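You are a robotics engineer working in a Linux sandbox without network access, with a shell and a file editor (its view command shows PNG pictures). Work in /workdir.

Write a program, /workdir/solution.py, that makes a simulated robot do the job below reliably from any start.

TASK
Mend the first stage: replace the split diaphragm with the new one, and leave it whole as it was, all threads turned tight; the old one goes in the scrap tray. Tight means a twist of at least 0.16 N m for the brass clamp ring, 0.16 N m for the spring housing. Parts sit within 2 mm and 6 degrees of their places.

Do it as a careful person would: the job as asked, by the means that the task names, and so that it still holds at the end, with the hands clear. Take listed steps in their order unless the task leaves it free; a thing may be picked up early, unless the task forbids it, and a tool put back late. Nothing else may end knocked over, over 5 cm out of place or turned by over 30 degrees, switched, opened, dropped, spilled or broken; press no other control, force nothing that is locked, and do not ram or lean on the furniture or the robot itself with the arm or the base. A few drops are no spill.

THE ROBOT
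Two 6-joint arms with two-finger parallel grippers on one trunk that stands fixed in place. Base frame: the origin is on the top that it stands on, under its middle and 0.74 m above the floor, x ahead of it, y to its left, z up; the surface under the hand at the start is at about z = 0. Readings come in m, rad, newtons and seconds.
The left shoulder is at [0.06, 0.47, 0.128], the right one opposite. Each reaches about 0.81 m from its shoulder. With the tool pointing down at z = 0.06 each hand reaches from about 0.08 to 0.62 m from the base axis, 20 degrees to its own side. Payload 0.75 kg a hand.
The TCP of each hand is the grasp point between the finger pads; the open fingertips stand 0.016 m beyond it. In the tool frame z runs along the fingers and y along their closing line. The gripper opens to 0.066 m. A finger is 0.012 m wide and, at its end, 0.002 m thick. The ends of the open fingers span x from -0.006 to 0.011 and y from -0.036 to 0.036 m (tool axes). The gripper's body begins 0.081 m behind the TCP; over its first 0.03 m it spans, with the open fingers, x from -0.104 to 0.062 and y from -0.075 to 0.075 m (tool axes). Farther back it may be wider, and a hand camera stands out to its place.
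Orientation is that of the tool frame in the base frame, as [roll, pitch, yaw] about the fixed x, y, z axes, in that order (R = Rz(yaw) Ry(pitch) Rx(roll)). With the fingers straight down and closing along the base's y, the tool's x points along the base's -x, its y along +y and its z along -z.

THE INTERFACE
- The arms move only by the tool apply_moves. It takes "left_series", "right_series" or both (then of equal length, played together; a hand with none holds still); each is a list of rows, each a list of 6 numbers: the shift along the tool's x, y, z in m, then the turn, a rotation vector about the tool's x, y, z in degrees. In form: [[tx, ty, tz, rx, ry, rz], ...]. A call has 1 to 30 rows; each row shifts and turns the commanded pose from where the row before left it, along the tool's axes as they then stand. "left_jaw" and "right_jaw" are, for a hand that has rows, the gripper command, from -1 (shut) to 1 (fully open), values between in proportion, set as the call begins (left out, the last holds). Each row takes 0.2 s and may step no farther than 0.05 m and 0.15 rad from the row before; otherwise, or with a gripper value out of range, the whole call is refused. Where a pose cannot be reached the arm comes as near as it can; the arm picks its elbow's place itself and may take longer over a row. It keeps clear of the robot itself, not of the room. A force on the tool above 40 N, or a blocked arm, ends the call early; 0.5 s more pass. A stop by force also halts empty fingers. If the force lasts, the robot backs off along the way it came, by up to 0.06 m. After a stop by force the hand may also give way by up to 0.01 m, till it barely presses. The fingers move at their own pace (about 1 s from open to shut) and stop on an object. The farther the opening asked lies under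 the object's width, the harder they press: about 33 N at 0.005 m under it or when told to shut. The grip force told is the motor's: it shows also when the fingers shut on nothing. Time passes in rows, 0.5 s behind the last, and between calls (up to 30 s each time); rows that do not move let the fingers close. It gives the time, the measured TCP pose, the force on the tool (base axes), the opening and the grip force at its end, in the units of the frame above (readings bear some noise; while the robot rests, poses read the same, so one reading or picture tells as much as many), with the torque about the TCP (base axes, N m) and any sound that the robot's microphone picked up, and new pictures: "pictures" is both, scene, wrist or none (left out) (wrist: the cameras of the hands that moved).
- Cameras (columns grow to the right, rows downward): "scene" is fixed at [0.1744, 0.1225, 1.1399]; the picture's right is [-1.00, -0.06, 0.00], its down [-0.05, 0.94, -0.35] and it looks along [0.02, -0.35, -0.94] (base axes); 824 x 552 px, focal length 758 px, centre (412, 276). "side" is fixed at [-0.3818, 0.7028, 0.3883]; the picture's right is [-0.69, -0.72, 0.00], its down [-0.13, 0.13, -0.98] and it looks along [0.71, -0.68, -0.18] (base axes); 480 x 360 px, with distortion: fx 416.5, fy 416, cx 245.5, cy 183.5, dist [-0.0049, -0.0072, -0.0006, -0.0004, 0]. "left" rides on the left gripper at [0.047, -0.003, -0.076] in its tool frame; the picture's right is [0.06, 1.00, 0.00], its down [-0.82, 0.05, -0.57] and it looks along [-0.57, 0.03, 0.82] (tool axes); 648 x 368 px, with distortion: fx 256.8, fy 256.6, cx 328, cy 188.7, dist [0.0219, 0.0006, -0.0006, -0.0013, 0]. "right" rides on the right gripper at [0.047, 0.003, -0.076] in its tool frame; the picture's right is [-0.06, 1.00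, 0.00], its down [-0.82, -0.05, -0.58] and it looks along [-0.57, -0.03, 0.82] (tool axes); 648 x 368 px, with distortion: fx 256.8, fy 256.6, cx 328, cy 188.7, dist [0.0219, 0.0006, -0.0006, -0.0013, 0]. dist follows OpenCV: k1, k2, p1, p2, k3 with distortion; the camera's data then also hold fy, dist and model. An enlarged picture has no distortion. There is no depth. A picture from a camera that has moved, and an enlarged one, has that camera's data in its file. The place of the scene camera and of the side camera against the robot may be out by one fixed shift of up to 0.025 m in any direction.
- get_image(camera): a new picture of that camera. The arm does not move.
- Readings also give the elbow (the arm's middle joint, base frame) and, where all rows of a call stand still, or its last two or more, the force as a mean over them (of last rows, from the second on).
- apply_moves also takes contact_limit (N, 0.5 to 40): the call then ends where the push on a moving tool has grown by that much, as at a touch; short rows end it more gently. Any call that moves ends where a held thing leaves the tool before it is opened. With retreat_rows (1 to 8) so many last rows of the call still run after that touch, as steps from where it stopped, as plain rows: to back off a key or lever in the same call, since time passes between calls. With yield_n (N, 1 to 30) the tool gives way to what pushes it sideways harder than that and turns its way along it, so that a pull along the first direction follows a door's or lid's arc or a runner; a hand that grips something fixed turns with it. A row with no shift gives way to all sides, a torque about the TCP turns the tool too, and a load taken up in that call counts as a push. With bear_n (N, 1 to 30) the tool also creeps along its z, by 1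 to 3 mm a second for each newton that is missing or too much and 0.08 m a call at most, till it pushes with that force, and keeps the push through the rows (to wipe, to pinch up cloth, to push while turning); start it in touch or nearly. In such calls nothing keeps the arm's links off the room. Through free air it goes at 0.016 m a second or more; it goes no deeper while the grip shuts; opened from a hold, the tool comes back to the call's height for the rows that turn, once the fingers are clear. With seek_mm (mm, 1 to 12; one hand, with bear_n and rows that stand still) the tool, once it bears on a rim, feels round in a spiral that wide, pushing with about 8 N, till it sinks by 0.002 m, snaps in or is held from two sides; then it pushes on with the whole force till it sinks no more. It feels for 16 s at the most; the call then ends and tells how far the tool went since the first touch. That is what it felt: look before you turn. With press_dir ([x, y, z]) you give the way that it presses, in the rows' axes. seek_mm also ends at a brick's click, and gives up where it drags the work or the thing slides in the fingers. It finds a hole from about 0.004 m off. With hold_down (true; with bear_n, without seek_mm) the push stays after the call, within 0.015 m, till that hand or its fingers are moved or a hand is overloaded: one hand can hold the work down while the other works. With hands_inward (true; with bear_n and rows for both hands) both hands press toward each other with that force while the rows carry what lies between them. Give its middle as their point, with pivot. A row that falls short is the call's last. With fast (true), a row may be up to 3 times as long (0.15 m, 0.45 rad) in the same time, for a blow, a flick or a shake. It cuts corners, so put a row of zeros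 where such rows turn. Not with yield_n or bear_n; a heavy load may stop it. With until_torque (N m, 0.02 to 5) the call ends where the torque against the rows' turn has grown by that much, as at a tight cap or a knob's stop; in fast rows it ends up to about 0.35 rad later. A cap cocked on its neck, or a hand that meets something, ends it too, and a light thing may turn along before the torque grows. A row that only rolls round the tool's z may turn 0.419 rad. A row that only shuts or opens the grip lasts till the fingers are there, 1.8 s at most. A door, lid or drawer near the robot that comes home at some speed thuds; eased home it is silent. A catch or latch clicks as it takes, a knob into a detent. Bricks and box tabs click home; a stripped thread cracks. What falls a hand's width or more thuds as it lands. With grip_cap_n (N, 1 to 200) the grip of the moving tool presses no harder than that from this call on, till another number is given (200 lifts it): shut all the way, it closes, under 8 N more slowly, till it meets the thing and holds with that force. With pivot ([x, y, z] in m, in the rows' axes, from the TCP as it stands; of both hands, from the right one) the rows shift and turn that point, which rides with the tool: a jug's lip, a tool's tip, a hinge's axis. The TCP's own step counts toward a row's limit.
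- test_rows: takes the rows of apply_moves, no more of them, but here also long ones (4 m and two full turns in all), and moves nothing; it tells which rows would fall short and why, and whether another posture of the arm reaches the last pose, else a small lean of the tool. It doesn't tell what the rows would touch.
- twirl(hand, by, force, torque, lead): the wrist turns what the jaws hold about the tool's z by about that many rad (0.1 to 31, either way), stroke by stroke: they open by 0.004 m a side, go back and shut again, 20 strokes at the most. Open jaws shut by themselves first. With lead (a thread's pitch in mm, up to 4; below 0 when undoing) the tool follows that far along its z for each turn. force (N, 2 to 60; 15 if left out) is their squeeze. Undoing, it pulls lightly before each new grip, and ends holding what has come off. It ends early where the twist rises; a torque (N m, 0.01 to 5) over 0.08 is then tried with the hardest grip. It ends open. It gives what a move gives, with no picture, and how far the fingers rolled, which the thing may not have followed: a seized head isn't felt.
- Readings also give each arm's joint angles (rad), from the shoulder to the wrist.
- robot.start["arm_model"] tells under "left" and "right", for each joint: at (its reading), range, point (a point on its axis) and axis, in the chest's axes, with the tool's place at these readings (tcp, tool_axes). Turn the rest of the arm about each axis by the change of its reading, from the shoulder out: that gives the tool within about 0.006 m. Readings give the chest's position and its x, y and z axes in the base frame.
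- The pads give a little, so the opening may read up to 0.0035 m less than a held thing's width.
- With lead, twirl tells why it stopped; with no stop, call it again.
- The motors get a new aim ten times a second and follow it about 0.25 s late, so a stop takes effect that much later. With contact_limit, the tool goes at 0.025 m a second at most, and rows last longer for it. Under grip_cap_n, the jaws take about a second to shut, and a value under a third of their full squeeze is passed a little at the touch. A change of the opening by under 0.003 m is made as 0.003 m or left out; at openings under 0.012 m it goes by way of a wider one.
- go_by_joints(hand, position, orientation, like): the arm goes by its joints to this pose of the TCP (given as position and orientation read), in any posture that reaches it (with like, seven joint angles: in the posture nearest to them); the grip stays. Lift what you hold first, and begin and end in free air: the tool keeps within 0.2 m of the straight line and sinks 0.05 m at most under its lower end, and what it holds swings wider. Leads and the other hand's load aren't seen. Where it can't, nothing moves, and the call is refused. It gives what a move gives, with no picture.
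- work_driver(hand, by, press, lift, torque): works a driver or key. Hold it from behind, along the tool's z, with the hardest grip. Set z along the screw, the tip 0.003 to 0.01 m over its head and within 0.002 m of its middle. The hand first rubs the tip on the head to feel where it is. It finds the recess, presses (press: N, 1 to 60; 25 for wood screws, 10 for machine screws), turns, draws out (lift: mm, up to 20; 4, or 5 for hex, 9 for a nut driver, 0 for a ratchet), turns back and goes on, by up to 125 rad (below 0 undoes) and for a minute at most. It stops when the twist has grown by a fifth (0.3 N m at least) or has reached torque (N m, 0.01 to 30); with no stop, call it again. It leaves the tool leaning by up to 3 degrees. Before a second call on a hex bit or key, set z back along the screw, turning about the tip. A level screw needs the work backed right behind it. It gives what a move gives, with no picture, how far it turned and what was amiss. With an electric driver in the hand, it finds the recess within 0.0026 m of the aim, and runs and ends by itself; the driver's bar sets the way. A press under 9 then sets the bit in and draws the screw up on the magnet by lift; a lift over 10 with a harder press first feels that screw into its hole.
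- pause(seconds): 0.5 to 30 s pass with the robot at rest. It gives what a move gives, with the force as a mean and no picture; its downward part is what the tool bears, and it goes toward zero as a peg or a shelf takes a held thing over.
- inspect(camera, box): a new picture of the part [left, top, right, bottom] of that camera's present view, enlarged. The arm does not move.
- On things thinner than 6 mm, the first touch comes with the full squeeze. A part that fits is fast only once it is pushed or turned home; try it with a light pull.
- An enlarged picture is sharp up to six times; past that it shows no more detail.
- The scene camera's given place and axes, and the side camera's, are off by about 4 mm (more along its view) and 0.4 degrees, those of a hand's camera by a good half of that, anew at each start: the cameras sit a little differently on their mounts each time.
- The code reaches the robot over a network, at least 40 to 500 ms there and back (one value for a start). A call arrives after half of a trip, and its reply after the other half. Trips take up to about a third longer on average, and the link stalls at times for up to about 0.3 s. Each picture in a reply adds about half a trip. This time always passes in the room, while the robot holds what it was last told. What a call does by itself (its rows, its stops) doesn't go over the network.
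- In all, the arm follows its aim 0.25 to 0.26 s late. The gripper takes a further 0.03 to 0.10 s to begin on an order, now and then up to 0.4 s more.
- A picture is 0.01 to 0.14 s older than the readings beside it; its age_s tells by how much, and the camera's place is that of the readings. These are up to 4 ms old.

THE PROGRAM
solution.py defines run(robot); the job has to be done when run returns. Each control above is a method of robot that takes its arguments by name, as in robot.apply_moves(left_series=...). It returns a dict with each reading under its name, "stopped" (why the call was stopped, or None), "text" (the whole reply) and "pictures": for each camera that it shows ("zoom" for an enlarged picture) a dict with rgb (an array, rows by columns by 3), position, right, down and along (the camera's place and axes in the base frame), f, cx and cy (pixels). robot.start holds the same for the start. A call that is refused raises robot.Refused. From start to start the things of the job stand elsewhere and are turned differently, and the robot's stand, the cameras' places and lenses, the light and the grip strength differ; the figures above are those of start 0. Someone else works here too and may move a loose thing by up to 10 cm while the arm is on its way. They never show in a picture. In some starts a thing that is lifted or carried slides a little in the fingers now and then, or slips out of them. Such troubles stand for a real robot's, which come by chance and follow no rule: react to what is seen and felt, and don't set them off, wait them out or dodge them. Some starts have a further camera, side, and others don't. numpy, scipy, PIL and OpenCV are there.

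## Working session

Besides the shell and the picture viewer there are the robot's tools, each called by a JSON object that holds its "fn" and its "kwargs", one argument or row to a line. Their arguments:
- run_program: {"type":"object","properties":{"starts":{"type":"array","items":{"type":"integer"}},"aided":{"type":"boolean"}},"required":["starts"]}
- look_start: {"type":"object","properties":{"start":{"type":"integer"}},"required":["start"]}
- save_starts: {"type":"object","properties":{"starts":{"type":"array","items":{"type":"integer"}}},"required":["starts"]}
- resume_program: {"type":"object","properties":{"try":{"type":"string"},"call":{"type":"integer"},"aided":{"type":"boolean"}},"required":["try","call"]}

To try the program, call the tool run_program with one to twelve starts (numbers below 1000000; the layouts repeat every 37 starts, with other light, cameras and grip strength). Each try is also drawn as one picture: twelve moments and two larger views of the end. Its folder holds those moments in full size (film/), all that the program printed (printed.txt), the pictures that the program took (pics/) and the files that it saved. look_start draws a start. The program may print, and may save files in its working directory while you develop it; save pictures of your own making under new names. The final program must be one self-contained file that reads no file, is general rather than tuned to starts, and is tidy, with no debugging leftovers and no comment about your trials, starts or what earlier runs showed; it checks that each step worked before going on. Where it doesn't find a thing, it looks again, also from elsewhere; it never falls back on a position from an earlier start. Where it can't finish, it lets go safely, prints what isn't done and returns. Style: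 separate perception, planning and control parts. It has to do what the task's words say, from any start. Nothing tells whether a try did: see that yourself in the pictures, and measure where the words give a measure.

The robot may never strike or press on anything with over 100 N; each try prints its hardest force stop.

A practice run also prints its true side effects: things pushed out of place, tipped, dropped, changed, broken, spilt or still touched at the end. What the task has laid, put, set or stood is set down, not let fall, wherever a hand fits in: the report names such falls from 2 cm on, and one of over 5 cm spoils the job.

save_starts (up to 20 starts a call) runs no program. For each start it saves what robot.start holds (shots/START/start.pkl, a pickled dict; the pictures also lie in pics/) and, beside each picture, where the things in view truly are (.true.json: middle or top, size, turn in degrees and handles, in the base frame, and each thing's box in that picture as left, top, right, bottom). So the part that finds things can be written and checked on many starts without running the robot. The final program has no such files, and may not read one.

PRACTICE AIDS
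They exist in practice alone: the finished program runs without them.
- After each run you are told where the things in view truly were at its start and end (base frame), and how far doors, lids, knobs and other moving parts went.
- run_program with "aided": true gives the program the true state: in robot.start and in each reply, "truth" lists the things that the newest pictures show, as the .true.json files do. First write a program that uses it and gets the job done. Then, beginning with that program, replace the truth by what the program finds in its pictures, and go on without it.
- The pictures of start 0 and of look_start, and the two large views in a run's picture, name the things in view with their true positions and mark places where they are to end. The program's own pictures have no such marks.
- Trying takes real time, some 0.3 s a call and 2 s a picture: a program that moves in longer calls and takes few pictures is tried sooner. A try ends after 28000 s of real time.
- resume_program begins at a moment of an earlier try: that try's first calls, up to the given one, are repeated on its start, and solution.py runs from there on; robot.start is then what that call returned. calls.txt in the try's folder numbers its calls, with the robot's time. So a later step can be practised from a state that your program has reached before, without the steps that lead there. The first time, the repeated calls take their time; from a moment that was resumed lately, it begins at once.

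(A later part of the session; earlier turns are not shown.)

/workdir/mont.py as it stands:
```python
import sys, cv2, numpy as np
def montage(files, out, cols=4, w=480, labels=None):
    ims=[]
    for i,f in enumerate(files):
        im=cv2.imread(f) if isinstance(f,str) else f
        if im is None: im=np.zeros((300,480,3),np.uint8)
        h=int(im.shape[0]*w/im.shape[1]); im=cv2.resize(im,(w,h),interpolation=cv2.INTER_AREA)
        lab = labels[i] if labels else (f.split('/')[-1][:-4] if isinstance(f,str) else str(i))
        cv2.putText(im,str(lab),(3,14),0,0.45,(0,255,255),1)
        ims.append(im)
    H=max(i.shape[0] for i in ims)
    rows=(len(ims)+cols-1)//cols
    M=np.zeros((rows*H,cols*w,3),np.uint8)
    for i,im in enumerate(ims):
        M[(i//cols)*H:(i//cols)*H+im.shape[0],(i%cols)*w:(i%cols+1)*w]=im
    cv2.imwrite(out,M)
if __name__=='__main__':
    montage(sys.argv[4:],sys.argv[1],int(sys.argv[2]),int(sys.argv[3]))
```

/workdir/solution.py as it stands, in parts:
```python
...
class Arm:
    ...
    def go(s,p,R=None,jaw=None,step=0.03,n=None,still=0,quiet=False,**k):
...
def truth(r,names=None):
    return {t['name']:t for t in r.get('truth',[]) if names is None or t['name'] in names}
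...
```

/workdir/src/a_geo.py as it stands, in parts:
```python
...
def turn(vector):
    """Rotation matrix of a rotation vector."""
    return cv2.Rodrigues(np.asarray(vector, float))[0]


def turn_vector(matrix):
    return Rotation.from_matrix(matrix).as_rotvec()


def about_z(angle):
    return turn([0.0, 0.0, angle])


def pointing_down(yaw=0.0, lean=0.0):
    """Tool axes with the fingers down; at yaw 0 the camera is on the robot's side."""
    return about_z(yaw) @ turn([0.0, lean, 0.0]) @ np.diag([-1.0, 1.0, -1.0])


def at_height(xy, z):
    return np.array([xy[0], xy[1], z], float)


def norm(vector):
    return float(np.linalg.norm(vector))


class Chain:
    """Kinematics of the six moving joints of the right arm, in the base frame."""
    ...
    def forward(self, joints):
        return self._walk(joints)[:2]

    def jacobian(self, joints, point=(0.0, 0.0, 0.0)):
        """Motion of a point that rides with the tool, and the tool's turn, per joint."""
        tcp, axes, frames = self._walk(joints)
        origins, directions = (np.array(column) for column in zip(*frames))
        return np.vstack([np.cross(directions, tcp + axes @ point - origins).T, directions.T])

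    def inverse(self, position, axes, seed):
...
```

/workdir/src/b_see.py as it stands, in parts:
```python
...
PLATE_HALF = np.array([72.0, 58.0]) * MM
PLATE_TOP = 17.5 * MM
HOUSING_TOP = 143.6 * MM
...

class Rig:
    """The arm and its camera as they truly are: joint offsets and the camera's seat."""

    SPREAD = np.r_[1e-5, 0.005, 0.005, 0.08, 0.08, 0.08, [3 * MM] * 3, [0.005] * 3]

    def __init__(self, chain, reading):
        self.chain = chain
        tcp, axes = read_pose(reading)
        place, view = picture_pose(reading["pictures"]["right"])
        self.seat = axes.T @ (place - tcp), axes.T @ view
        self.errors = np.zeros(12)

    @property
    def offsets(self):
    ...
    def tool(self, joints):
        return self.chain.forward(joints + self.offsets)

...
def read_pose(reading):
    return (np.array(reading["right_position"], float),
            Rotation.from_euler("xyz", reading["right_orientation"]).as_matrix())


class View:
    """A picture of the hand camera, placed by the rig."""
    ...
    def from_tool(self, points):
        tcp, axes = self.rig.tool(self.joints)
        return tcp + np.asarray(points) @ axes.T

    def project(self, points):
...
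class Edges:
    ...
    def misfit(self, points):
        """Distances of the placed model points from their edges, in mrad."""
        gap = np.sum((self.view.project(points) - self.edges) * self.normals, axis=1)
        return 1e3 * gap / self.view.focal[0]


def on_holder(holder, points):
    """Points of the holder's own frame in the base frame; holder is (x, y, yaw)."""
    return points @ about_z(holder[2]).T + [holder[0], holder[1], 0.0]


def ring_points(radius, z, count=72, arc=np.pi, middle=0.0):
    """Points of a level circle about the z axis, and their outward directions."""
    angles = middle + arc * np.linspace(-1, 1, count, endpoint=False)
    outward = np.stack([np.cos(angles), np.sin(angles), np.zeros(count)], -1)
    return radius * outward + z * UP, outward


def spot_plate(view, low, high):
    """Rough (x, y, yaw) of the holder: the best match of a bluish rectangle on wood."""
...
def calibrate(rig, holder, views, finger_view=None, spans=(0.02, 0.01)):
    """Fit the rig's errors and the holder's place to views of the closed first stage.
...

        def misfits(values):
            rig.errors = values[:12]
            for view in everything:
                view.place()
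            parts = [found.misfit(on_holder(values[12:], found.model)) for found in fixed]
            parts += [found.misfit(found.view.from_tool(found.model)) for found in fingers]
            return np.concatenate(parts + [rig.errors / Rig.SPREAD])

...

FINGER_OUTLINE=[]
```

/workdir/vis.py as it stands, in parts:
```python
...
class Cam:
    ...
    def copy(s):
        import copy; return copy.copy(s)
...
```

```bash
cd /workdir && python3 - <<'E'
s=open('src/b_see.py').read()
old=s[s.index("        def misfits(values):"):s.index("FINGER_OUTLINE=[]")]
new='''        def gaps(values):
            rig.errors = values[:12]
            for view in everything:
                view.place()
            parts = [found.misfit(on_holder(values[12:], found.model)) for found in fixed]
            parts += [found.misfit(found.view.from_tool(found.model)) for found in fingers]
            return np.concatenate(parts)

        def costs(values):
            return np.r_[soften(gaps(values), 100 * span) / (250 * span), values[:12] / Rig.SPREAD]

        values = least_squares(costs, np.r_[rig.errors, holder], max_nfev=25,
                               x_scale=np.r_[Rig.SPREAD, 0.02, 0.02, 0.1]).x
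        fitting, holder = np.sum(np.abs(gaps(values)) < 2.5), values[12:]
    return holder, fitting / (110.0 * len(views) + 72 * len(fingers))

'''
s=s.replace(old,new)
s=s.replace('''class Rig:
''','''def soften(gaps, scale):
    """Residuals whose squares grow only slowly beyond scale, so that stray edges count little."""
    return np.sign(gaps) * scale * np.sqrt(np.log1p((gaps / scale) ** 2))


class Rig:
''')
s=s.replace("np.r_[1e-5, 0.005, 0.005,","np.r_[1e-5, 0.003, 0.003,")
s=s.replace("[3 * MM] * 3, [0.005] * 3]","[2.5 * MM] * 3, [0.004] * 3]")
open('src/b_see.py','w').write(s)
E
cat > src/d_ctl.py <<'E'

# =============================================================================
# Control
# =============================================================================

FULL_OPENING = 66.0 * MM
ROLL_LIMIT = 2.9


class Arm:
    """Moves the true tool to wanted poses, in spite of the joints' offsets and friction.

    A joint follows its command only once that lies a certain play ahead of it, so each
    command is the wanted reading plus the joint's sag plus its play on the side to which
    it has to go.  The sag is learnt anew from every move through free air.
    """

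    PLAY = np.array([5.0, 12.0, 10.0, 4.0, 6.0, 7.0]) * 1e-3

    def __init__(self, robot):
        self.robot = robot
        self.chain = Chain(robot.start)
        self.rig = Rig(self.chain, robot.start)
        self._note(robot.start)
        self.command = self.joints.copy()
        self.sag = np.zeros(6)
        self.side = np.zeros(6)

    # ---- readings ----

    def _note(self, reading):
        self.reading = reading
        self.joints = self.chain.inverse(*read_pose(reading), np.array(reading["right_joint angles"])[Chain.MOVING])

    @property
    def opening(self):
        return self.reading["right_gripper_width"]

    @property
    def axes(self):
        return self.rig.tool(self.joints)[1]

    def where(self, point=(0.0, 0.0, 0.0)):
        """The place of a point that rides with the tool."""
        tcp, axes = self.rig.tool(self.joints)
        return tcp + axes @ point

    def in_tool(self, place):
        return self.axes.T @ (place - self.where())

    @property
    def yaw(self):
        ahead, rough = -self.axes[:, 0], self.joints[0] - self.joints[5]
        return rough + (np.arctan2(ahead[1], ahead[0]) - rough + np.pi) % (2 * np.pi) - np.pi

    # ---- pictures ----

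    def look(self, points=None):
        """A picture of the hand camera; given points, enlarged so that it just shows them."""
        if points is None:
            picture = self.robot.get_image(camera="right")["pictures"]["right"]
        else:
            picture = self.robot.inspect(camera="right", box=self._box(points))["pictures"]["zoom"]
        view = View(picture, self.rig, self.joints)
        self.joints = view.joints
        return view

    def _box(self, points):
        whole = self.rig.whole_view
        whole.joints = self.joints
        whole.place()
        size = np.array(whole.rgb.shape[1::-1], float)
        pixels = np.clip(whole.project(points), 0, size)
        low, high = pixels.min(axis=0), pixels.max(axis=0)
        half = size / 2 * np.clip(((high - low + 16) / size).max(), 1 / 6, 0.98)
        middle = np.clip((low + high) / 2, half, size - half)
        return [float(v) for v in np.r_[middle - half, middle + half]]

    # ---- commands ----

    def _send(self, commands, opening=None, **options):
        """Play joint commands as rows; returns why the robot stopped, or None."""
        if opening is not None:
            options["right_jaw"] = float(np.clip(2 * opening / FULL_OPENING - 1, -1, 1))
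        position, axes = self.chain.forward(self.command)
        rows, last = [], self.command
        for command in commands:
            goal, goal_axes = self.chain.forward(command)
            shift, twist = axes.T @ (goal - position), turn_vector(axes.T @ goal_axes)
            if norm(command[:5] - last[:5]) < 1e-9:
                shift, twist = np.zeros(3), UP * (command[5] - last[5])
            rows.append([float(v) for v in np.r_[shift, np.degrees(twist)]])
            position, axes, last = goal, goal_axes, command
        for first in range(0, len(rows), 30):
            self._note(self.robot.apply_moves(right_series=rows[first:first + 30], **options))
            if self.reading["stopped"]:
                self.command = self.joints + self.sag
                return self.reading["stopped"]
        self.command = last
        return None

    def _follow(self, path, free=True, rest=1, **options):
        """Take the joints through these readings."""
        commands, command, held, moved = [], self.command.copy(), self.joints.copy(), np.zeros(6, bool)
        for wanted in path:
            step = wanted - held
            goes = np.abs(step) > np.where(np.sign(step) == self.side, 1e-6, 0.1 * self.PLAY)
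            self.side = np.where(goes, np.sign(step), self.side)
            held = np.where(goes, wanted, held)
            command = np.where(goes, wanted + self.sag + self.side * self.PLAY, command)
            commands.append(command)
            moved |= goes
        stopped = self._send(commands + [command] * rest, **options)
        if free and not stopped:
            self.sag = np.where(moved, self.command - self.joints - self.side * self.PLAY, self.sag)
        return stopped

    def _joints_for(self, place, axes, point, seed):
        offsets = self.rig.offsets
        return self.chain.inverse(place - axes @ point, axes, seed + offsets) - offsets

    def travel(self, places, yaw=None, lean=0.0, point=(0.0, 0.0, 0.0), pace=0.04, **options):
        """Take a point of the tool along straight lines through the places."""
        yaw = self.yaw if yaw is None else yaw
        path, joints = [], self.joints
        if abs(yaw - self.yaw) > 0.5:
            goal = np.clip(joints[5] + self.yaw - yaw, -ROLL_LIMIT, ROLL_LIMIT)
            count = int(abs(goal - joints[5]) / 0.38) + 1
            path = [np.r_[joints[:5], roll] for roll in np.linspace(joints[5], goal, count + 1)[1:]]
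            joints = path[-1]
        place, axes = self.rig.tool(joints)
        place, last_axes = place + axes @ point, pointing_down(yaw, lean)
        for goal in np.atleast_2d(places):
            twist = turn_vector(last_axes @ axes.T)
            count = int(max(norm(goal - place) / pace, norm(twist) / 0.09)) + 1
            shares = np.cumsum([0.5] + [1.0] * (count - 1) + [0.5]) / count if count > 1 else [1.0]
            for share in shares:
                joints = self._joints_for(place + share * (goal - place), turn(share * twist) @ axes, point, joints)
                path.append(joints)
            place, axes = goal, last_axes
        return self._follow(path, **options)

    def step(self, place, yaw, point=(0.0, 0.0, 0.0), **options):
        """A short, exact move; it moves those joints with which it likely ends nearest."""
        exact = self._joints_for(place, pointing_down(yaw), point, self.joints)
        weights = 1 / np.array([0.3 * MM, 0.3 * MM, 0.6 * MM, 0.012, 0.012, 0.04])
        effect = weights[:, None] * self.chain.jacobian(exact + self.rig.offsets, point)
        wanted = effect @ (exact - self.joints)
        best = (norm(wanted) ** 2, np.zeros(6))
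        for choice in itertools.product([False, True], repeat=6):
            moving, change = np.array(choice), np.zeros(6)
            if moving.any():
                change[moving] = np.linalg.lstsq(effect[:, moving], wanted, rcond=None)[0]
            scatter = moving * self.PLAY * np.where(np.sign(change) == self.side, 0.08, 0.35)
            cost = norm(effect @ change - wanted) ** 2 + norm(effect * scatter) ** 2
            if cost < best[0]:
                best = (cost, change)
        count = int(norm(place - self.where(point)) / (6 * MM)) + 1
        return self._follow([self.joints + best[1] * (k + 1) / count for k in range(count)], **options)

    def off_line(self, place, point=(0.0, 0.0, 0.0)):
        """How far the point is beside the upright line through the place."""
        return norm((self.where(point) - place)[:2])

    def approach(self, place, yaw, point=(0.0, 0.0, 0.0), within=0.4 * MM, **options):
        """Come down on a place in ever shorter steps, and end within so much of its line."""
        for height in (9 * MM, 3 * MM, 0.0):
            if self.where(point)[2] - place[2] > height + 2 * MM or not height:
                self.step(place + height * UP, yaw, point, **options)
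        for _ in range(5):
            if self.off_line(place, point) < within:
                break
            self.step(at_height(place, min(place[2], self.where(point)[2])), yaw, point, **options)

    def relax(self, rows=1, **options):
        """Put the command amid each joint's play, so that the tool presses on nothing."""
        return self._send([self.joints + self.sag] * rows, **options)

    def set_jaws(self, opening, **options):
        return self._send([self.command], opening=opening, **options)

E
cat > src/z_dev.py <<'E'

import pickle, contextlib, traceback
np.set_printoptions(precision=3, suppress=True, linewidth=200)
class Log:
    def __init__(self, robot):
        self._r=robot; self.start=robot.start; self.Refused=robot.Refused; self.log=[('start',{},self._strip(robot.start))]; self.n=0; self.truth={}; self.last=robot.start; self._tr(robot.start)
    def _tr(self,r):
        for t in r.get('truth',[]) or []: self.truth[t['name']]=t
    def _strip(self,r):
        d={k:v for k,v in r.items() if k!='pictures'}
        d['pictures']={c:{k:v for k,v in p.items() if k!='rgb'} for c,p in (r.get('pictures') or {}).items()}
        return d
    def __getattr__(self,name):
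        f=getattr(self._r,name)
        def g(**k):
            r=f(**k); self.n+=1; self._tr(r)
            d=self._strip(r); a=getattr(self,'_arm',None) if '_arm' in self.__dict__ else None
            if a is not None: d['rig']=a.rig.errors.copy()
            self.log.append((name,k,d))
            for c,p in (r.get('pictures') or {}).items(): cv2.imwrite(f'c{self.n:03d}_{c}.png',p['rgb'][:,:,::-1])
            if 'right_position' in r: self.last=r
            return r
        return g
    def save(self): pickle.dump(self.log,open('log.pkl','wb'))
def extra(r):
    return ' | '.join(l for l in r['text'].split('\n') if not l.startswith(('left_','right_','chest','time_s','right joints','truth')))[:300]
def tell(a,tag,point=(0,0,0)):
    r=a.reading; rv=np.degrees(turn_vector(a.axes@pointing_down(a.yaw).T))
    print(f"#{a.robot.n} {tag} t={r['time_s']} p={(a.where(point)*1e3).round(1)} tilt={rv[:2].round(1)} yaw={np.degrees(a.yaw):.0f} F={r['right_contact_force']} Tz={r['right_torque'][2]} w={r['right_gripper_width']} g={r['right_grasp_force']} {r['stopped'] or ''} {extra(r)}")
def run(robot):
    r=Log(robot)
    with open('out.txt','w') as f, contextlib.redirect_stdout(f):
        try: main(r)
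        except Exception: traceback.print_exc(file=f)
        finally: r.save()
E
python3 - <<'E'
s=open('/workdir/src/b_see.py').read()
s=s.replace("""        self.errors = np.zeros(12)
""","""        self.errors = np.zeros(12)
        self.whole_view = View(reading["pictures"]["right"], self, chain.home)
""")
open('/workdir/src/b_see.py','w').write(s)
E
cat > e9.py <<'E'
def plate_corners(holder):
    c=np.array([[1,1,0],[1,-1,0],[-1,1,0],[-1,-1,0]])*np.r_[PLATE_HALF+0.004,0]+PLATE_TOP*UP
    return on_holder(holder,np.vstack([c,ring_points(0.02,HOUSING_TOP,8)[0]]))
def main(r):
    a=Arm(r); r._arm=a; rig=a.rig
    a.travel([0.27,-0.33,0.27],0.0,0.25); tell(a,'survey')
    v=a.look(); h=spot_plate(v,(0.08,-0.62),(0.48,-0.02)); print(h)
    h,s=calibrate(rig,h,[v],spans=(0.08,0.05,0.03,0.015)); print(h,s,np.degrees(rig.offsets))
    V=[a.look(plate_corners(h))]
    def cal(sp):
        hh,s=calibrate(rig,h,V,spans=sp); print(len(V),hh,round(s,2),np.degrees(rig.offsets),rig.errors[6:9]*1e3,np.degrees(rig.errors[9:])); return hh
    h=cal((0.02,0.01))
    for yaw,back,z in ((1.7,0.04,0.2),(-1.7,0.04,0.2),(0,0.025,0.175)):
        a.travel(at_height(h,z)-back*about_z(yaw)[:,0],yaw); tell(a,'view')
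        V.append(a.look(plate_corners(h))); h=cal((0.06,0.03,0.015,0.008))
    a.travel([[h[0]-0.05,h[1]+0.1,0.18],[0.19,h[1]+0.19,0.16]],-0.5); tell(a,'view')
    V.append(a.look(plate_corners(h))); h=cal((0.04,0.02,0.01,0.005))
    a.travel([0.19,-0.10,0.13],0)
    T=lambda P: a.where()+np.array(P)*1e-3@a.axes.T
    a.look(T([[10,-40,16],[-4,40,16]])); a.look(T([[3,-33,16]])); a.look(T([[3,33,16]]))
    a.travel([0.19,-0.10,0.05],0,opening=0.02); a.look(T([[10,-12,16],[-4,12,16]]))
    a.approach(np.array([0.19,-0.10,0.021]),0); tell(a,'hover')
    for z in (0.018,0.016,0.014,0.012,0.010):
        a.step(np.array([0.19,-0.10,z]),0,free=False) if z>0.017 else a._send([a.command+np.linalg.solve(a.chain.jacobian(a.joints+rig.offsets),[0,0,-0.002,0,0,0])]*2); tell(a,'touch')
    a.travel([0.19,-0.10,0.06],0)
    rng=np.random.default_rng(0); D=[]
    o=a._follow
    def spy(path,**k):
        q0=a.joints.copy(); s0=a.side.copy(); g0=a.sag.copy(); x=o(path,**k); D.append((q0,path[-1],a.joints.copy(),s0,a.side.copy(),g0,a.command.copy(),a.reading['time_s'])); return x
    a._follow=spy
    for i in range(8):
        p=np.array([rng.uniform(0.15,0.22),rng.uniform(-0.2,-0.05),rng.uniform(0.06,0.11)]); rest=1+i%2
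        a.travel(p+0.025*UP,0,rest=rest); n=r.n; e0=(a.where()-p)*1e3
        a.approach(p,0,rest=rest); e1=(a.where()-p)*1e3; n=r.n-n
        a._send([a.command]*3); e2=(a.where()-p)*1e3
        a.step(p-0.005*UP,0,rest=rest); e3=(a.where()-p)*1e3
        a.travel(p+0.005*UP,0,rest=rest); e4=(a.where()-p)*1e3
        print('servo',rest,n,e0.round(1),e1.round(1),e2.round(1),e3.round(1),e4.round(1),np.degrees(turn_vector(a.axes@pointing_down().T)).round(1))
    pickle.dump(D,open('D.pkl','wb'))
E
cat src/[a-d]_*.py src/z_dev.py e9.py > solution.py; python3 -c "
import solution
from solution import *
print(pointing_down(0,0.25))"; python3 t2.py | tail -21
```

```text
[[-0.969  0.    -0.247]
 [ 0.     1.     0.   ]
 [ 0.247  0.    -0.969]]Traceback (most recent call last):
  File "/workdir/t2.py", line 5, in <module>
    L=load(run); ch=Chain(L[0][2]); rig=Rig(ch,L[0][2]); t=time.time()
                                        ~~~^^^^^^^^^^^^
  File "<string>", line 138, in __init__
  File "<string>", line 171, in __init__
KeyError: 'rgb'
```

```bash
cd /workdir && sed -i "s|^def load(run): .*|def load(run):\n    L=pickle.load(open(f'/workdir/runs/{run}/log.pkl','rb'))\n    if 'right' in L[0][2]['pictures']: L[0][2]['pictures']['right']['rgb']=np.zeros((368,648,3),np.uint8)\n    return L|" off.py; python3 t2.py | tail -21
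```

```text
004_start0 [ 0.281 -0.332  1.14 ]
2 [ 0.271 -0.311  1.138] 1.33 [-0.    -0.053 -0.05   2.588 -0.238 -0.689] [0.055 0.081 0.369] [-0.02   0.013 -0.002]
4 [ 0.271 -0.311  1.142] 1.25 [-0.    -0.007 -0.003  2.503 -0.251 -0.91 ] [-0.29   0.144  0.207] [-0.12  -0.023 -0.003]
8 [ 0.271 -0.312  1.146] 1.21 [-0.     0.046 -0.084  2.394 -0.421 -1.148] [ 0.485 -0.091  0.204] [-0.086  0.199 -0.002]
16 [ 0.273 -0.313  1.146] 1.21 [-0.     0.058 -0.083  2.431 -0.575 -1.105] [-0.588 -1.454  0.037] [0.023 0.309 0.007]
30 [ 0.273 -0.313  1.146] 1.16 [-0.     0.003 -0.079  2.476 -0.52  -1.143] [-0.747 -1.323  0.302] [0.055 0.282 0.005]
free [ 0.     0.109 -0.078  2.464 -0.519 -1.152] [-0.762 -1.323  0.531] [0.056 0.265 0.004] ph,hx,hy,hz,hr,ox,oy [-0.001 -0.222 -0.118 -0.567 -0.04   0.264 -0.112] 0.48617597741336027
004_start1 [ 0.281 -0.323  1.62 ]
2 [ 0.293 -0.357  1.588] 1.16 [-0.     0.007  0.005 -4.762  0.437  0.519] [ 0.194 -0.072 -0.126] [ 0.005 -0.007  0.002]
4 [ 0.293 -0.357  1.694] 1.12 [-0.     0.079  0.049 -4.84  -0.197 -5.521] [ 1.612 -0.314 -0.553] [ 0.045  0.009 -0.011]
8 [ 0.295 -0.357  1.694] 1.07 [-0.     0.085  0.031 -4.803 -0.294 -5.481] [ 0.758 -0.183 -0.532] [ 0.113  0.048 -0.012]
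16 [ 0.294 -0.359  1.693] 1.06 [-0.     0.264 -0.098 -4.893 -0.166 -5.448] [ 1.774 -2.045 -0.384] [-0.031 -0.115  0.001]
30 [ 0.294 -0.359  1.693] 1.02 [-0.     0.202 -0.164 -4.898  0.022 -5.45 ] [ 1.902 -2.215  0.3  ] [-0.054 -0.179  0.002]
free [ 0.     0.047 -0.158 -4.906 -0.032 -5.48 ] [ 1.823 -2.408  0.981] [-0.113 -0.188  0.003] ph,hx,hy,hz,hr,ox,oy [ 0.     0.024  0.071  0.483 -0.075 -0.32   0.678] 0.5143850321228407
004_start2 [ 0.269 -0.317  1.68 ]
2 [ 0.279 -0.313  1.68 ] 1.17 [-0.     0.028  0.021 -0.393 -1.696 -2.62 ] [ 0.005 -0.015 -5.039] [-0.019 -0.038 -0.006]
4 [ 0.279 -0.312  1.717] 1.08 [-0.     0.078  0.009 -0.162 -1.896 -4.625] [-0.072  0.038 -4.261] [ 0.25  -0.03  -0.012]
8 [ 0.28  -0.312  1.712] 1.04 [-0.     0.15  -0.024 -0.248 -1.862 -4.323] [-0.087  0.074 -4.523] [ 0.18  -0.103 -0.011]
16 [ 0.281 -0.312  1.712] 1.05 [-0.     0.058 -0.02  -0.281 -1.732 -4.308] [-1.628 -0.215 -4.141] [ 0.127 -0.156 -0.011]
30 [ 0.281 -0.312  1.715] 1.02 [-0.     0.113  0.025 -0.154 -1.835 -4.497] [-1.653  0.02  -4.52 ] [ 0.226 -0.239 -0.012]
free [-0.     0.039 -0.048  0.04  -1.808 -4.602] [-2.244 -0.22  -4.729] [ 0.157 -0.088 -0.005] ph,hx,hy,hz,hr,ox,oy [ 0.001  0.24   0.231  1.171 -0.109 -0.752 -0.071] 0.5994775514166973
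```

{"fn": "run_program", "kwargs": {
  "starts": [0,1,2,3,4,5,6,7,8,9],
  "aided": true
}}

```text
start 0: the program ran to its end; ended at 128 s after 109 calls; force stops 0; side effects: none; picture: runs/012_start0/film.png
truly, at the start (base frame, m): first stage body middle [0.273, -0.318, 0.045], turned -115.0 degrees; new diaphragm middle [0.281, -0.492, 0.023], turned -112.0 degrees; spring housing middle [0.273, -0.318, 0.108], turned -115.0 degrees; reducer scrap top [0.303, -0.118, 0.004], turned -102.0 degrees; orange towel middle [0.248, 0.31, 0.019], its own corners [[0.218, 0.262, 0.003], [0.162, 0.346, 0.003], [0.197, 0.359, 0.04], [0.371, 0.225, 0.003]], 36% lying open; first stage leaflet middle [0.485, -0.27, 0.133], turned -87.0 degrees; new part board middle [0.278, -0.49, 0.009], turned -112.0 degrees
truly, at the end (base frame, m): first stage body middle [0.273, -0.318, 0.045], turned -115.0 degrees; new diaphragm middle [0.281, -0.492, 0.023], turned -112.0 degrees; spring housing middle [0.273, -0.318, 0.108], turned -115.0 degrees; reducer scrap top [0.303, -0.118, 0.004], turned -102.0 degrees; scrap tray middle [0.303, -0.118, 0.011], turned -102.0 degrees; orange towel middle [0.248, 0.31, 0.019], its own corners [[0.218, 0.262, 0.003], [0.162, 0.346, 0.003], [0.197, 0.359, 0.04], [0.371, 0.225, 0.003]], 36% lying open; first stage leaflet middle [0.485, -0.27, 0.133], turned -87.0 degrees; new part board middle [0.278, -0.49, 0.009], turned -112.0 degrees

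start 1: the program ran to its end; ended at 124 s after 106 calls; force stops 0; side effects: none; picture: runs/012_start1/film.png
truly, at the start (base frame, m): first stage body middle [0.291, -0.348, 0.045], turned -81.0 degrees; new diaphragm middle [0.314, -0.532, 0.023], turned -89.0 degrees; spring housing middle [0.291, -0.348, 0.108], turned -81.0 degrees; reducer scrap top [0.319, -0.114, 0.004], turned -79.0 degrees; first stage leaflet middle [0.508, -0.288, 0.133], turned -93.0 degrees; orange towel middle [0.247, 0.31, 0.019], its own corners [[0.218, 0.262, 0.003], [0.162, 0.346, 0.003], [0.197, 0.359, 0.04], [0.371, 0.226, 0.003]], 36% lying open; scrap tray middle [0.319, -0.114, 0.011], turned -79.0 degrees; new part board middle [0.31, -0.532, 0.009], turned -89.0 degrees
truly, at the end (base frame, m): first stage body middle [0.291, -0.348, 0.045], turned -81.0 degrees; new diaphragm middle [0.314, -0.532, 0.023], turned -89.0 degrees; spring housing middle [0.291, -0.348, 0.108], turned -81.0 degrees; reducer scrap top [0.319, -0.114, 0.004], turned -79.0 degrees; scrap tray middle [0.319, -0.114, 0.011], turned -79.0 degrees; orange towel middle [0.247, 0.31, 0.019], its own corners [[0.218, 0.262, 0.003], [0.162, 0.346, 0.003], [0.197, 0.359, 0.04], [0.371, 0.226, 0.003]], 36% lying open; first stage leaflet middle [0.508, -0.288, 0.133], turned -93.0 degrees

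start 2: the program ran to its end; ended at 150 s after 115 calls; force stops 0; side effects: none; picture: runs/012_start2/film.png
truly, at the start (base frame, m): first stage body middle [0.275, -0.31, 0.045], turned -82.0 degrees; new diaphragm middle [0.299, -0.526, 0.023], turned -57.0 degrees; spring housing middle [0.275, -0.31, 0.108], turned -82.0 degrees; reducer scrap top [0.311, -0.133, 0.004], turned -91.0 degrees; orange towel middle [0.248, 0.31, 0.019], its own corners [[0.218, 0.262, 0.003], [0.162, 0.346, 0.003], [0.197, 0.359, 0.04], [0.371, 0.225, 0.003]], 36% lying open; first stage leaflet middle [0.505, -0.304, 0.133], turned -98.0 degrees; scrap tray middle [0.311, -0.133, 0.011], turned -91.0 degrees; new part board middle [0.296, -0.528, 0.009], turned -57.0 degrees
truly, at the end (base frame, m): first stage body middle [0.275, -0.31, 0.045], turned -82.0 degrees; new diaphragm middle [0.299, -0.526, 0.023], turned -57.0 degrees; spring housing middle [0.275, -0.31, 0.108], turned -82.0 degrees; reducer scrap top [0.311, -0.133, 0.004], turned -91.0 degrees; scrap tray middle [0.311, -0.133, 0.011], turned -91.0 degrees; orange towel middle [0.248, 0.31, 0.019], its own corners [[0.218, 0.262, 0.003], [0.162, 0.346, 0.003], [0.197, 0.359, 0.04], [0.371, 0.225, 0.003]], 36% lying open; first stage leaflet middle [0.505, -0.304, 0.133], turned -98.0 degrees

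start 3: the program ran to its end; ended at 147 s after 119 calls; force stops 0; side effects: none; picture: runs/012_start3/film.png
truly, at the start (base frame, m): first stage body middle [0.285, -0.335, 0.045], turned -83.0 degrees; new diaphragm middle [0.308, -0.487, 0.023], turned -81.0 degrees; spring housing middle [0.285, -0.335, 0.108], turned -83.0 degrees; reducer scrap top [0.309, -0.126, 0.004], turned -87.0 degrees; first stage leaflet middle [0.506, -0.318, 0.133], turned -85.0 degrees; orange towel middle [0.247, 0.31, 0.019], its own corners [[0.218, 0.262, 0.003], [0.162, 0.346, 0.003], [0.197, 0.359, 0.04], [0.371, 0.226, 0.003]], 36% lying open; new part board middle [0.304, -0.487, 0.009], turned -81.0 degrees; scrap tray middle [0.309, -0.126, 0.011], turned -87.0 degrees
truly, at the end (base frame, m): first stage body middle [0.285, -0.335, 0.045], turned -83.0 degrees; new diaphragm middle [0.308, -0.487, 0.023], turned -81.0 degrees; spring housing middle [0.285, -0.335, 0.108], turned -83.0 degrees; reducer scrap top [0.309, -0.126, 0.004], turned -87.0 degrees; scrap tray middle [0.309, -0.126, 0.011], turned -87.0 degrees; orange towel middle [0.247, 0.31, 0.019], its own corners [[0.218, 0.262, 0.003], [0.162, 0.346, 0.003], [0.197, 0.359, 0.04], [0.371, 0.226, 0.003]], 36% lying open; first stage leaflet middle [0.506, -0.318, 0.133], turned -85.0 degrees; new part board middle [0.304, -0.487, 0.009], turned -81.0 degrees

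start 4: the program ran to its end; ended at 137 s after 108 calls; force stops 0; side effects: none; picture: runs/012_start4/film.png
truly, at the start (base frame, m): first stage body middle [0.268, -0.306, 0.045], turned -88.0 degrees; new diaphragm middle [0.317, -0.534, 0.023], turned -112.0 degrees; spring housing middle [0.268, -0.306, 0.108], turned -88.0 degrees; reducer scrap top [0.315, -0.132, 0.004], turned -84.0 degrees; first stage leaflet middle [0.512, -0.342, 0.133], turned -83.0 degrees; orange towel middle [0.247, 0.31, 0.019], its own corners [[0.218, 0.262, 0.003], [0.162, 0.346, 0.003], [0.197, 0.359, 0.04], [0.371, 0.226, 0.003]], 36% lying open; new part board middle [0.313, -0.533, 0.009], turned -112.0 degrees; scrap tray middle [0.315, -0.132, 0.011], turned -84.0 degrees
truly, at the end (base frame, m): first stage body middle [0.268, -0.306, 0.045], turned -88.0 degrees; new diaphragm middle [0.317, -0.534, 0.023], turned -112.0 degrees; spring housing middle [0.268, -0.306, 0.108], turned -88.0 degrees; reducer scrap top [0.315, -0.132, 0.004], turned -84.0 degrees; scrap tray middle [0.315, -0.132, 0.011], turned -84.0 degrees; orange towel middle [0.247, 0.31, 0.019], its own corners [[0.218, 0.262, 0.003], [0.162, 0.346, 0.003], [0.197, 0.359, 0.04], [0.371, 0.226, 0.003]], 36% lying open; first stage leaflet middle [0.512, -0.342, 0.133], turned -83.0 degrees

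start 5: the program ran to its end; ended at 159 s after 108 calls; force stops 0; side effects: none; picture: runs/012_start5/film.png
truly, at the start (base frame, m): first stage body middle [0.283, -0.334, 0.045], turned -102.0 degrees; new diaphragm middle [0.271, -0.535, 0.023], turned -109.0 degrees; spring housing middle [0.283, -0.334, 0.108], turned -102.0 degrees; reducer scrap top [0.32, -0.135, 0.004], turned -82.0 degrees; first stage leaflet middle [0.493, -0.335, 0.133], turned -91.0 degrees; orange towel middle [0.247, 0.31, 0.019], its own corners [[0.218, 0.262, 0.003], [0.162, 0.346, 0.003], [0.197, 0.359, 0.04], [0.371, 0.226, 0.003]], 36% lying open; new part board middle [0.268, -0.534, 0.009], turned -109.0 degrees
truly, at the end (base frame, m): first stage body middle [0.283, -0.334, 0.045], turned -102.0 degrees; new diaphragm middle [0.271, -0.535, 0.023], turned -109.0 degrees; spring housing middle [0.283, -0.334, 0.108], turned -102.0 degrees; reducer scrap top [0.32, -0.135, 0.004], turned -82.0 degrees; scrap tray middle [0.32, -0.135, 0.011], turned -82.0 degrees; orange towel middle [0.247, 0.31, 0.019], its own corners [[0.218, 0.262, 0.003], [0.162, 0.346, 0.003], [0.197, 0.359, 0.04], [0.371, 0.226, 0.003]], 36% lying open; first stage leaflet middle [0.493, -0.335, 0.133], turned -91.0 degrees

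start 6: the program ran to its end; ended at 151 s after 111 calls; force stops 0; side effects: none; picture: runs/012_start6/film.png
truly, at the start (base frame, m): first stage body middle [0.278, -0.3, 0.045], turned -110.0 degrees; new diaphragm middle [0.309, -0.493, 0.023], turned -101.0 degrees; spring housing middle [0.278, -0.3, 0.108], turned -110.0 degrees; reducer scrap top [0.303, -0.123, 0.004], turned -87.0 degrees; first stage leaflet middle [0.502, -0.268, 0.133], turned -95.0 degrees; orange towel middle [0.248, 0.31, 0.019], its own corners [[0.218, 0.262, 0.003], [0.162, 0.346, 0.003], [0.197, 0.359, 0.04], [0.371, 0.225, 0.003]], 36% lying open; new part board middle [0.305, -0.492, 0.009], turned -101.0 degrees; scrap tray middle [0.303, -0.123, 0.011], turned -87.0 degrees
truly, at the end (base frame, m): first stage body middle [0.278, -0.3, 0.045], turned -110.0 degrees; new diaphragm middle [0.309, -0.493, 0.023], turned -101.0 degrees; spring housing middle [0.278, -0.3, 0.108], turned -110.0 degrees; reducer scrap top [0.303, -0.123, 0.004], turned -87.0 degrees; scrap tray middle [0.303, -0.123, 0.011], turned -87.0 degrees; orange towel middle [0.248, 0.31, 0.019], its own corners [[0.218, 0.262, 0.003], [0.162, 0.346, 0.003], [0.197, 0.359, 0.04], [0.371, 0.225, 0.003]], 36% lying open; first stage leaflet middle [0.502, -0.268, 0.133], turned -95.0 degrees; new part board middle [0.305, -0.492, 0.009], turned -101.0 degrees

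start 7: the program ran to its end; ended at 158 s after 117 calls; force stops 0; side effects: none; picture: runs/012_start7/film.png
truly, at the start (base frame, m): first stage body middle [0.273, -0.298, 0.045], turned -99.0 degrees; new diaphragm middle [0.295, -0.514, 0.023], turned -59.0 degrees; spring housing middle [0.273, -0.298, 0.108], turned -99.0 degrees; reducer scrap top [0.31, -0.14, 0.004], turned -90.0 degrees; first stage leaflet middle [0.483, -0.297, 0.133], turned -95.0 degrees; scrap tray middle [0.31, -0.14, 0.011], turned -90.0 degrees; orange towel middle [0.248, 0.31, 0.019], its own corners [[0.218, 0.262, 0.003], [0.162, 0.346, 0.003], [0.197, 0.359, 0.04], [0.371, 0.225, 0.003]], 36% lying open; new part board middle [0.292, -0.516, 0.009], turned -59.0 degrees
truly, at the end (base frame, m): first stage body middle [0.273, -0.298, 0.045], turned -99.0 degrees; new diaphragm middle [0.295, -0.514, 0.023], turned -59.0 degrees; spring housing middle [0.273, -0.298, 0.108], turned -99.0 degrees; reducer scrap top [0.31, -0.14, 0.004], turned -90.0 degrees; scrap tray middle [0.31, -0.14, 0.011], turned -90.0 degrees; orange towel middle [0.248, 0.31, 0.019], its own corners [[0.218, 0.262, 0.003], [0.162, 0.346, 0.003], [0.197, 0.359, 0.04], [0.371, 0.225, 0.003]], 36% lying open; first stage leaflet middle [0.483, -0.297, 0.133], turned -95.0 degrees; new part board middle [0.292, -0.516, 0.009], turned -59.0 degrees

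start 8: the program ran to its end; ended at 150 s after 121 calls; force stops 0; side effects: none; picture: runs/012_start8/film.png
truly, at the start (base frame, m): first stage body middle [0.273, -0.301, 0.045], turned -79.0 degrees; new diaphragm middle [0.278, -0.485, 0.023], turned -119.0 degrees; spring housing middle [0.273, -0.301, 0.108], turned -79.0 degrees; reducer scrap top [0.308, -0.132, 0.004], turned -97.0 degrees; first stage leaflet middle [0.495, -0.293, 0.133], turned -85.0 degrees; new part board middle [0.275, -0.483, 0.009], turned -119.0 degrees; orange towel middle [0.247, 0.31, 0.019], its own corners [[0.218, 0.262, 0.003], [0.162, 0.346, 0.003], [0.197, 0.359, 0.04], [0.371, 0.226, 0.003]], 36% lying open; scrap tray middle [0.308, -0.132, 0.011], turned -97.0 degrees
truly, at the end (base frame, m): first stage body middle [0.273, -0.301, 0.045], turned -79.0 degrees; new diaphragm middle [0.278, -0.485, 0.023], turned -119.0 degrees; spring housing middle [0.273, -0.301, 0.108], turned -79.0 degrees; reducer scrap top [0.308, -0.132, 0.004], turned -97.0 degrees; scrap tray middle [0.308, -0.132, 0.011], turned -97.0 degrees; orange towel middle [0.247, 0.31, 0.019], its own corners [[0.218, 0.262, 0.003], [0.162, 0.346, 0.003], [0.197, 0.359, 0.04], [0.371, 0.226, 0.003]], 36% lying open; first stage leaflet middle [0.495, -0.293, 0.133], turned -85.0 degrees; new part board middle [0.275, -0.483, 0.009], turned -119.0 degrees

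start 9: the program ran to its end; ended at 127 s after 108 calls; force stops 0; side effects: none; picture: runs/012_start9/film.png
truly, at the start (base frame, m): first stage body middle [0.283, -0.315, 0.045], turned -127.0 degrees; new diaphragm middle [0.312, -0.487, 0.023], turned -98.0 degrees; spring housing middle [0.283, -0.315, 0.108], turned -127.0 degrees; reducer scrap top [0.332, -0.103, 0.004], turned -80.0 degrees; first stage leaflet middle [0.503, -0.316, 0.133], turned -91.0 degrees; new part board middle [0.308, -0.487, 0.009], turned -98.0 degrees; orange towel middle [0.248, 0.31, 0.019], its own corners [[0.218, 0.262, 0.003], [0.162, 0.346, 0.003], [0.197, 0.359, 0.04], [0.371, 0.225, 0.003]], 36% lying open; scrap tray middle [0.332, -0.103, 0.011], turned -80.0 degrees
truly, at the end (base frame, m): first stage body middle [0.283, -0.315, 0.045], turned -127.0 degrees; new diaphragm middle [0.312, -0.487, 0.023], turned -98.0 degrees; spring housing middle [0.283, -0.315, 0.108], turned -127.0 degrees; reducer scrap top [0.332, -0.103, 0.004], turned -80.0 degrees; scrap tray middle [0.332, -0.103, 0.011], turned -80.0 degrees; orange towel middle [0.248, 0.31, 0.019], its own corners [[0.218, 0.262, 0.003], [0.162, 0.346, 0.003], [0.197, 0.359, 0.04], [0.371, 0.225, 0.003]], 36% lying open; first stage leaflet middle [0.503, -0.316, 0.133], turned -91.0 degrees; new part board middle [0.308, -0.487, 0.009], turned -98.0 degrees
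```

```bash
cd /workdir; ls -d runs/012*; cut -c1-230 runs/012_start0/out.txt; for s in 1 2 3 4 5 6 7 8 9; do grep -A0 -E "^5 |Error|Trouble" runs/012_start$s/out.txt; done
```

```text
runs/012_start0
runs/012_start1
runs/012_start2
runs/012_start3
runs/012_start4
runs/012_start5
runs/012_start6
runs/012_start7
runs/012_start8
runs/012_start9
#1 survey t=1.8 p=[ 270.8 -329.4  268.2] tilt=[-0.4 14.6] yaw=-0 F=[2.5, 0.1, 5.0] Tz=0.06 w=0.0661 g=0.1  
[ 0.278 -0.332  1.14 ]
[ 0.272 -0.311  1.138] 1.4727272727272727 [-0.    -0.003 -0.003  2.734 -0.408 -0.659]
1 [ 0.272 -0.311  1.138] 1.47 [-0.    -0.005 -0.005  2.669 -0.435 -0.648] [ 0.048  0.007 -0.174] [-0.006  0.    -0.002]
#4 view t=5.1 p=[ 276.4 -350.1  199.6] tilt=[ 0.4 -0.1] yaw=98 F=[6.3, 5.1, 3.9] Tz=-0.02 w=0.0661 g=0.1  
2 [ 0.272 -0.31   1.126] 1.01 [-0.     0.     0.003  2.819 -0.698  0.02 ] [ 0.257 -0.14  -0.363] [0.062 0.113 0.001]
#6 view t=8.7 p=[ 277.8 -270.3  200.8] tilt=[-0.4 -0.2] yaw=-98 F=[-4.0, -5.8, -5.8] Tz=0.02 w=0.0661 g=0.0  
3 [ 0.271 -0.311  1.109] 0.92 [-0.    -0.035 -0.074  2.843 -0.491  0.976] [ 0.99  -0.498  0.57 ] [-0.195 -0.027  0.006]
#8 view t=11.7 p=[ 246.4 -310.9  174.4] tilt=[0.2 0.2] yaw=0 F=[6.4, 5.9, 4.1] Tz=-0.01 w=0.0661 g=0.1  
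4 [ 0.272 -0.313  1.143] 0.99 [-0.    -0.068 -0.019  2.497 -0.46  -0.939] [-0.169 -1.019  0.376] [0.064 0.15  0.004]
#10 view t=15.1 p=[ 188.5 -123.1  159. ] tilt=[-0.5  0. ] yaw=-29 F=[-3.6, -8.7, -2.7] Tz=0.0 w=0.0661 g=0.1  
5 [ 0.273 -0.312  1.15 ] 0.82 [-0.     0.082 -0.161  2.455 -0.499 -1.375] [-0.398 -1.202  0.319] [0.073 0.202 0.004]
#20 hover t=23.7 p=[ 190.2 -100.1   21.1] tilt=[-0.3  1.1] yaw=0 F=[-0.2, 2.3, 4.8] Tz=0.0 w=0.0206 g=0.0  
#21 touch t=24.7 p=[ 190.  -100.3   16.8] tilt=[0.5 1. ] yaw=0 F=[0.5, 3.9, 3.3] Tz=-0.01 w=0.0206 g=0.1  
#22 touch t=25.7 p=[190.2 -99.9  16.4] tilt=[0.7 0.9] yaw=0 F=[1.1, 3.7, 3.7] Tz=-0.04 w=0.0206 g=0.0  
#23 touch t=26.6 p=[190.2 -99.8  16.3] tilt=[0.7 0.9] yaw=0 F=[0.5, 1.5, 13.0] Tz=-0.07 w=0.0209 g=1.0  
#24 touch t=27.6 p=[190.3 -99.6  16.2] tilt=[0.9 0.7] yaw=0 F=[1.0, 2.8, 17.7] Tz=-0.04 w=0.0215 g=2.2  
#25 touch t=28.6 p=[190.2 -99.5  16.2] tilt=[1.  0.7] yaw=0 F=[0.5, 0.2, 20.4] Tz=-0.08 w=0.0217 g=3.4  
servo 1 7 [ 1.5 -1.6 25.7] [-0.1 -0.3 -2.9] [-0.2 -0.6 -3. ] [-0.3 -1.4 -5.5] [-0.3  2.7  6.2] [ 0.4 -0.4 -0.1]
servo 2 8 [ 0.3 -2.8 22.8] [ 0.1 -0.6 -0. ] [-0.  -0.8 -0.3] [-0.1 -0.9 -0.5] [0.5 1.1 0.9] [-0.7  0.1 -0.5]
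servo 1 8 [ 0.1 -0.3 26. ] [-0.6 -0.6 -2. ] [-0.7 -0.8 -2.3] [ 0.6  0.7 -4.3] [-2.3  2.6  7.1] [0.1 0.2 0.3]
servo 2 3 [ 1.3 -2.1 22.1] [ 0.1  0.  -0.1] [ 0.3  0.1 -0.1] [ 1.4 -0.3 -4.8] [-2.1 -2.6 -1.1] [-0.9  0.1  0.8]
servo 1 6 [ 4.6  2.8 31.2] [ 0.3 -0.2 -2.7] [ 0.3 -0.2 -2.8] [ 0.3 -0.3 -5.1] [ 0.8 -2.1  1.8] [-0.8  0.2 -0.4]
servo 2 8 [-6.  -1.8 20.8] [-0.7 -0.3 -0.7] [-0.8 -0.4 -0.8] [ 0.  -1.  -4.6] [-1.7  0.9  1.9] [-0.1  0.2 -0.1]
servo 1 8 [ 3.8 -0.9 28.8] [ 0.4  0.7 -4.3] [ 0.1  0.6 -4.5] [-0.2  0.2 -4.9] [-1.   2.9  3.4] [-0.5  0.2 -0.1]
servo 2 3 [ 0.4  3.9 24.6] [-0.1  0.1 -1.3] [-0.2 -0.1 -1.6] [-0.7 -1.3 -7.1] [0.4 2.6 5.5] [-0.   0.7  0.2]
5 [ 0.294 -0.358  1.691] 0.83 [-0.     0.233 -0.053 -4.828 -0.142 -5.281] [ 1.851 -1.537 -0.531] [ 0.009 -0.146 -0.002]
5 [ 0.281 -0.312  1.71 ] 0.84 [-0.     0.056 -0.022 -0.065 -1.83  -4.19 ] [-1.432  0.14  -4.171] [ 0.247 -0.211 -0.012]
5 [ 0.292 -0.339  1.684] 0.87 [-0.     0.169 -0.023 -1.266 -1.571 -5.321] [-1.182 -0.576  1.75 ] [-0.199 -0.08  -0.01 ]
5 [ 0.268 -0.317  1.582] 0.82 [-0.     0.098  0.457 -5.317  0.516 -2.013] [-1.808 -0.715 -0.071] [-0.007 -0.27  -0.001]
5 [ 0.294 -0.335  1.362] 0.83 [-0.     0.125  0.201 -0.643 -3.101 -1.311] [ 3.149  1.472 -3.107] [ 0.131 -0.249 -0.012]
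5 [ 0.276 -0.3    1.221] 0.82 [-0.     0.032  0.072 -0.441  0.515 -2.991] [ 0.86   2.167 -2.761] [-0.169  0.161 -0.022]
5 [ 0.282 -0.295  1.414] 0.87 [-0.    -0.015 -0.172  1.02  -2.78   2.148] [-1.53  -0.283 -2.234] [-0.207  0.173  0.007]
5 [ 0.279 -0.313  1.711] 0.84 [-0.    -0.15   0.11  -6.3   -0.203  3.496] [ 0.839 -0.449 -3.035] [ 0.335 -0.08   0.012]
5 [ 0.296 -0.323  0.883] 0.78 [-0.     0.082 -0.209 -3.837 -2.594 -2.535] [ 5.5   2.68 -2.91] [ 0.133  0.    -0.023]
```

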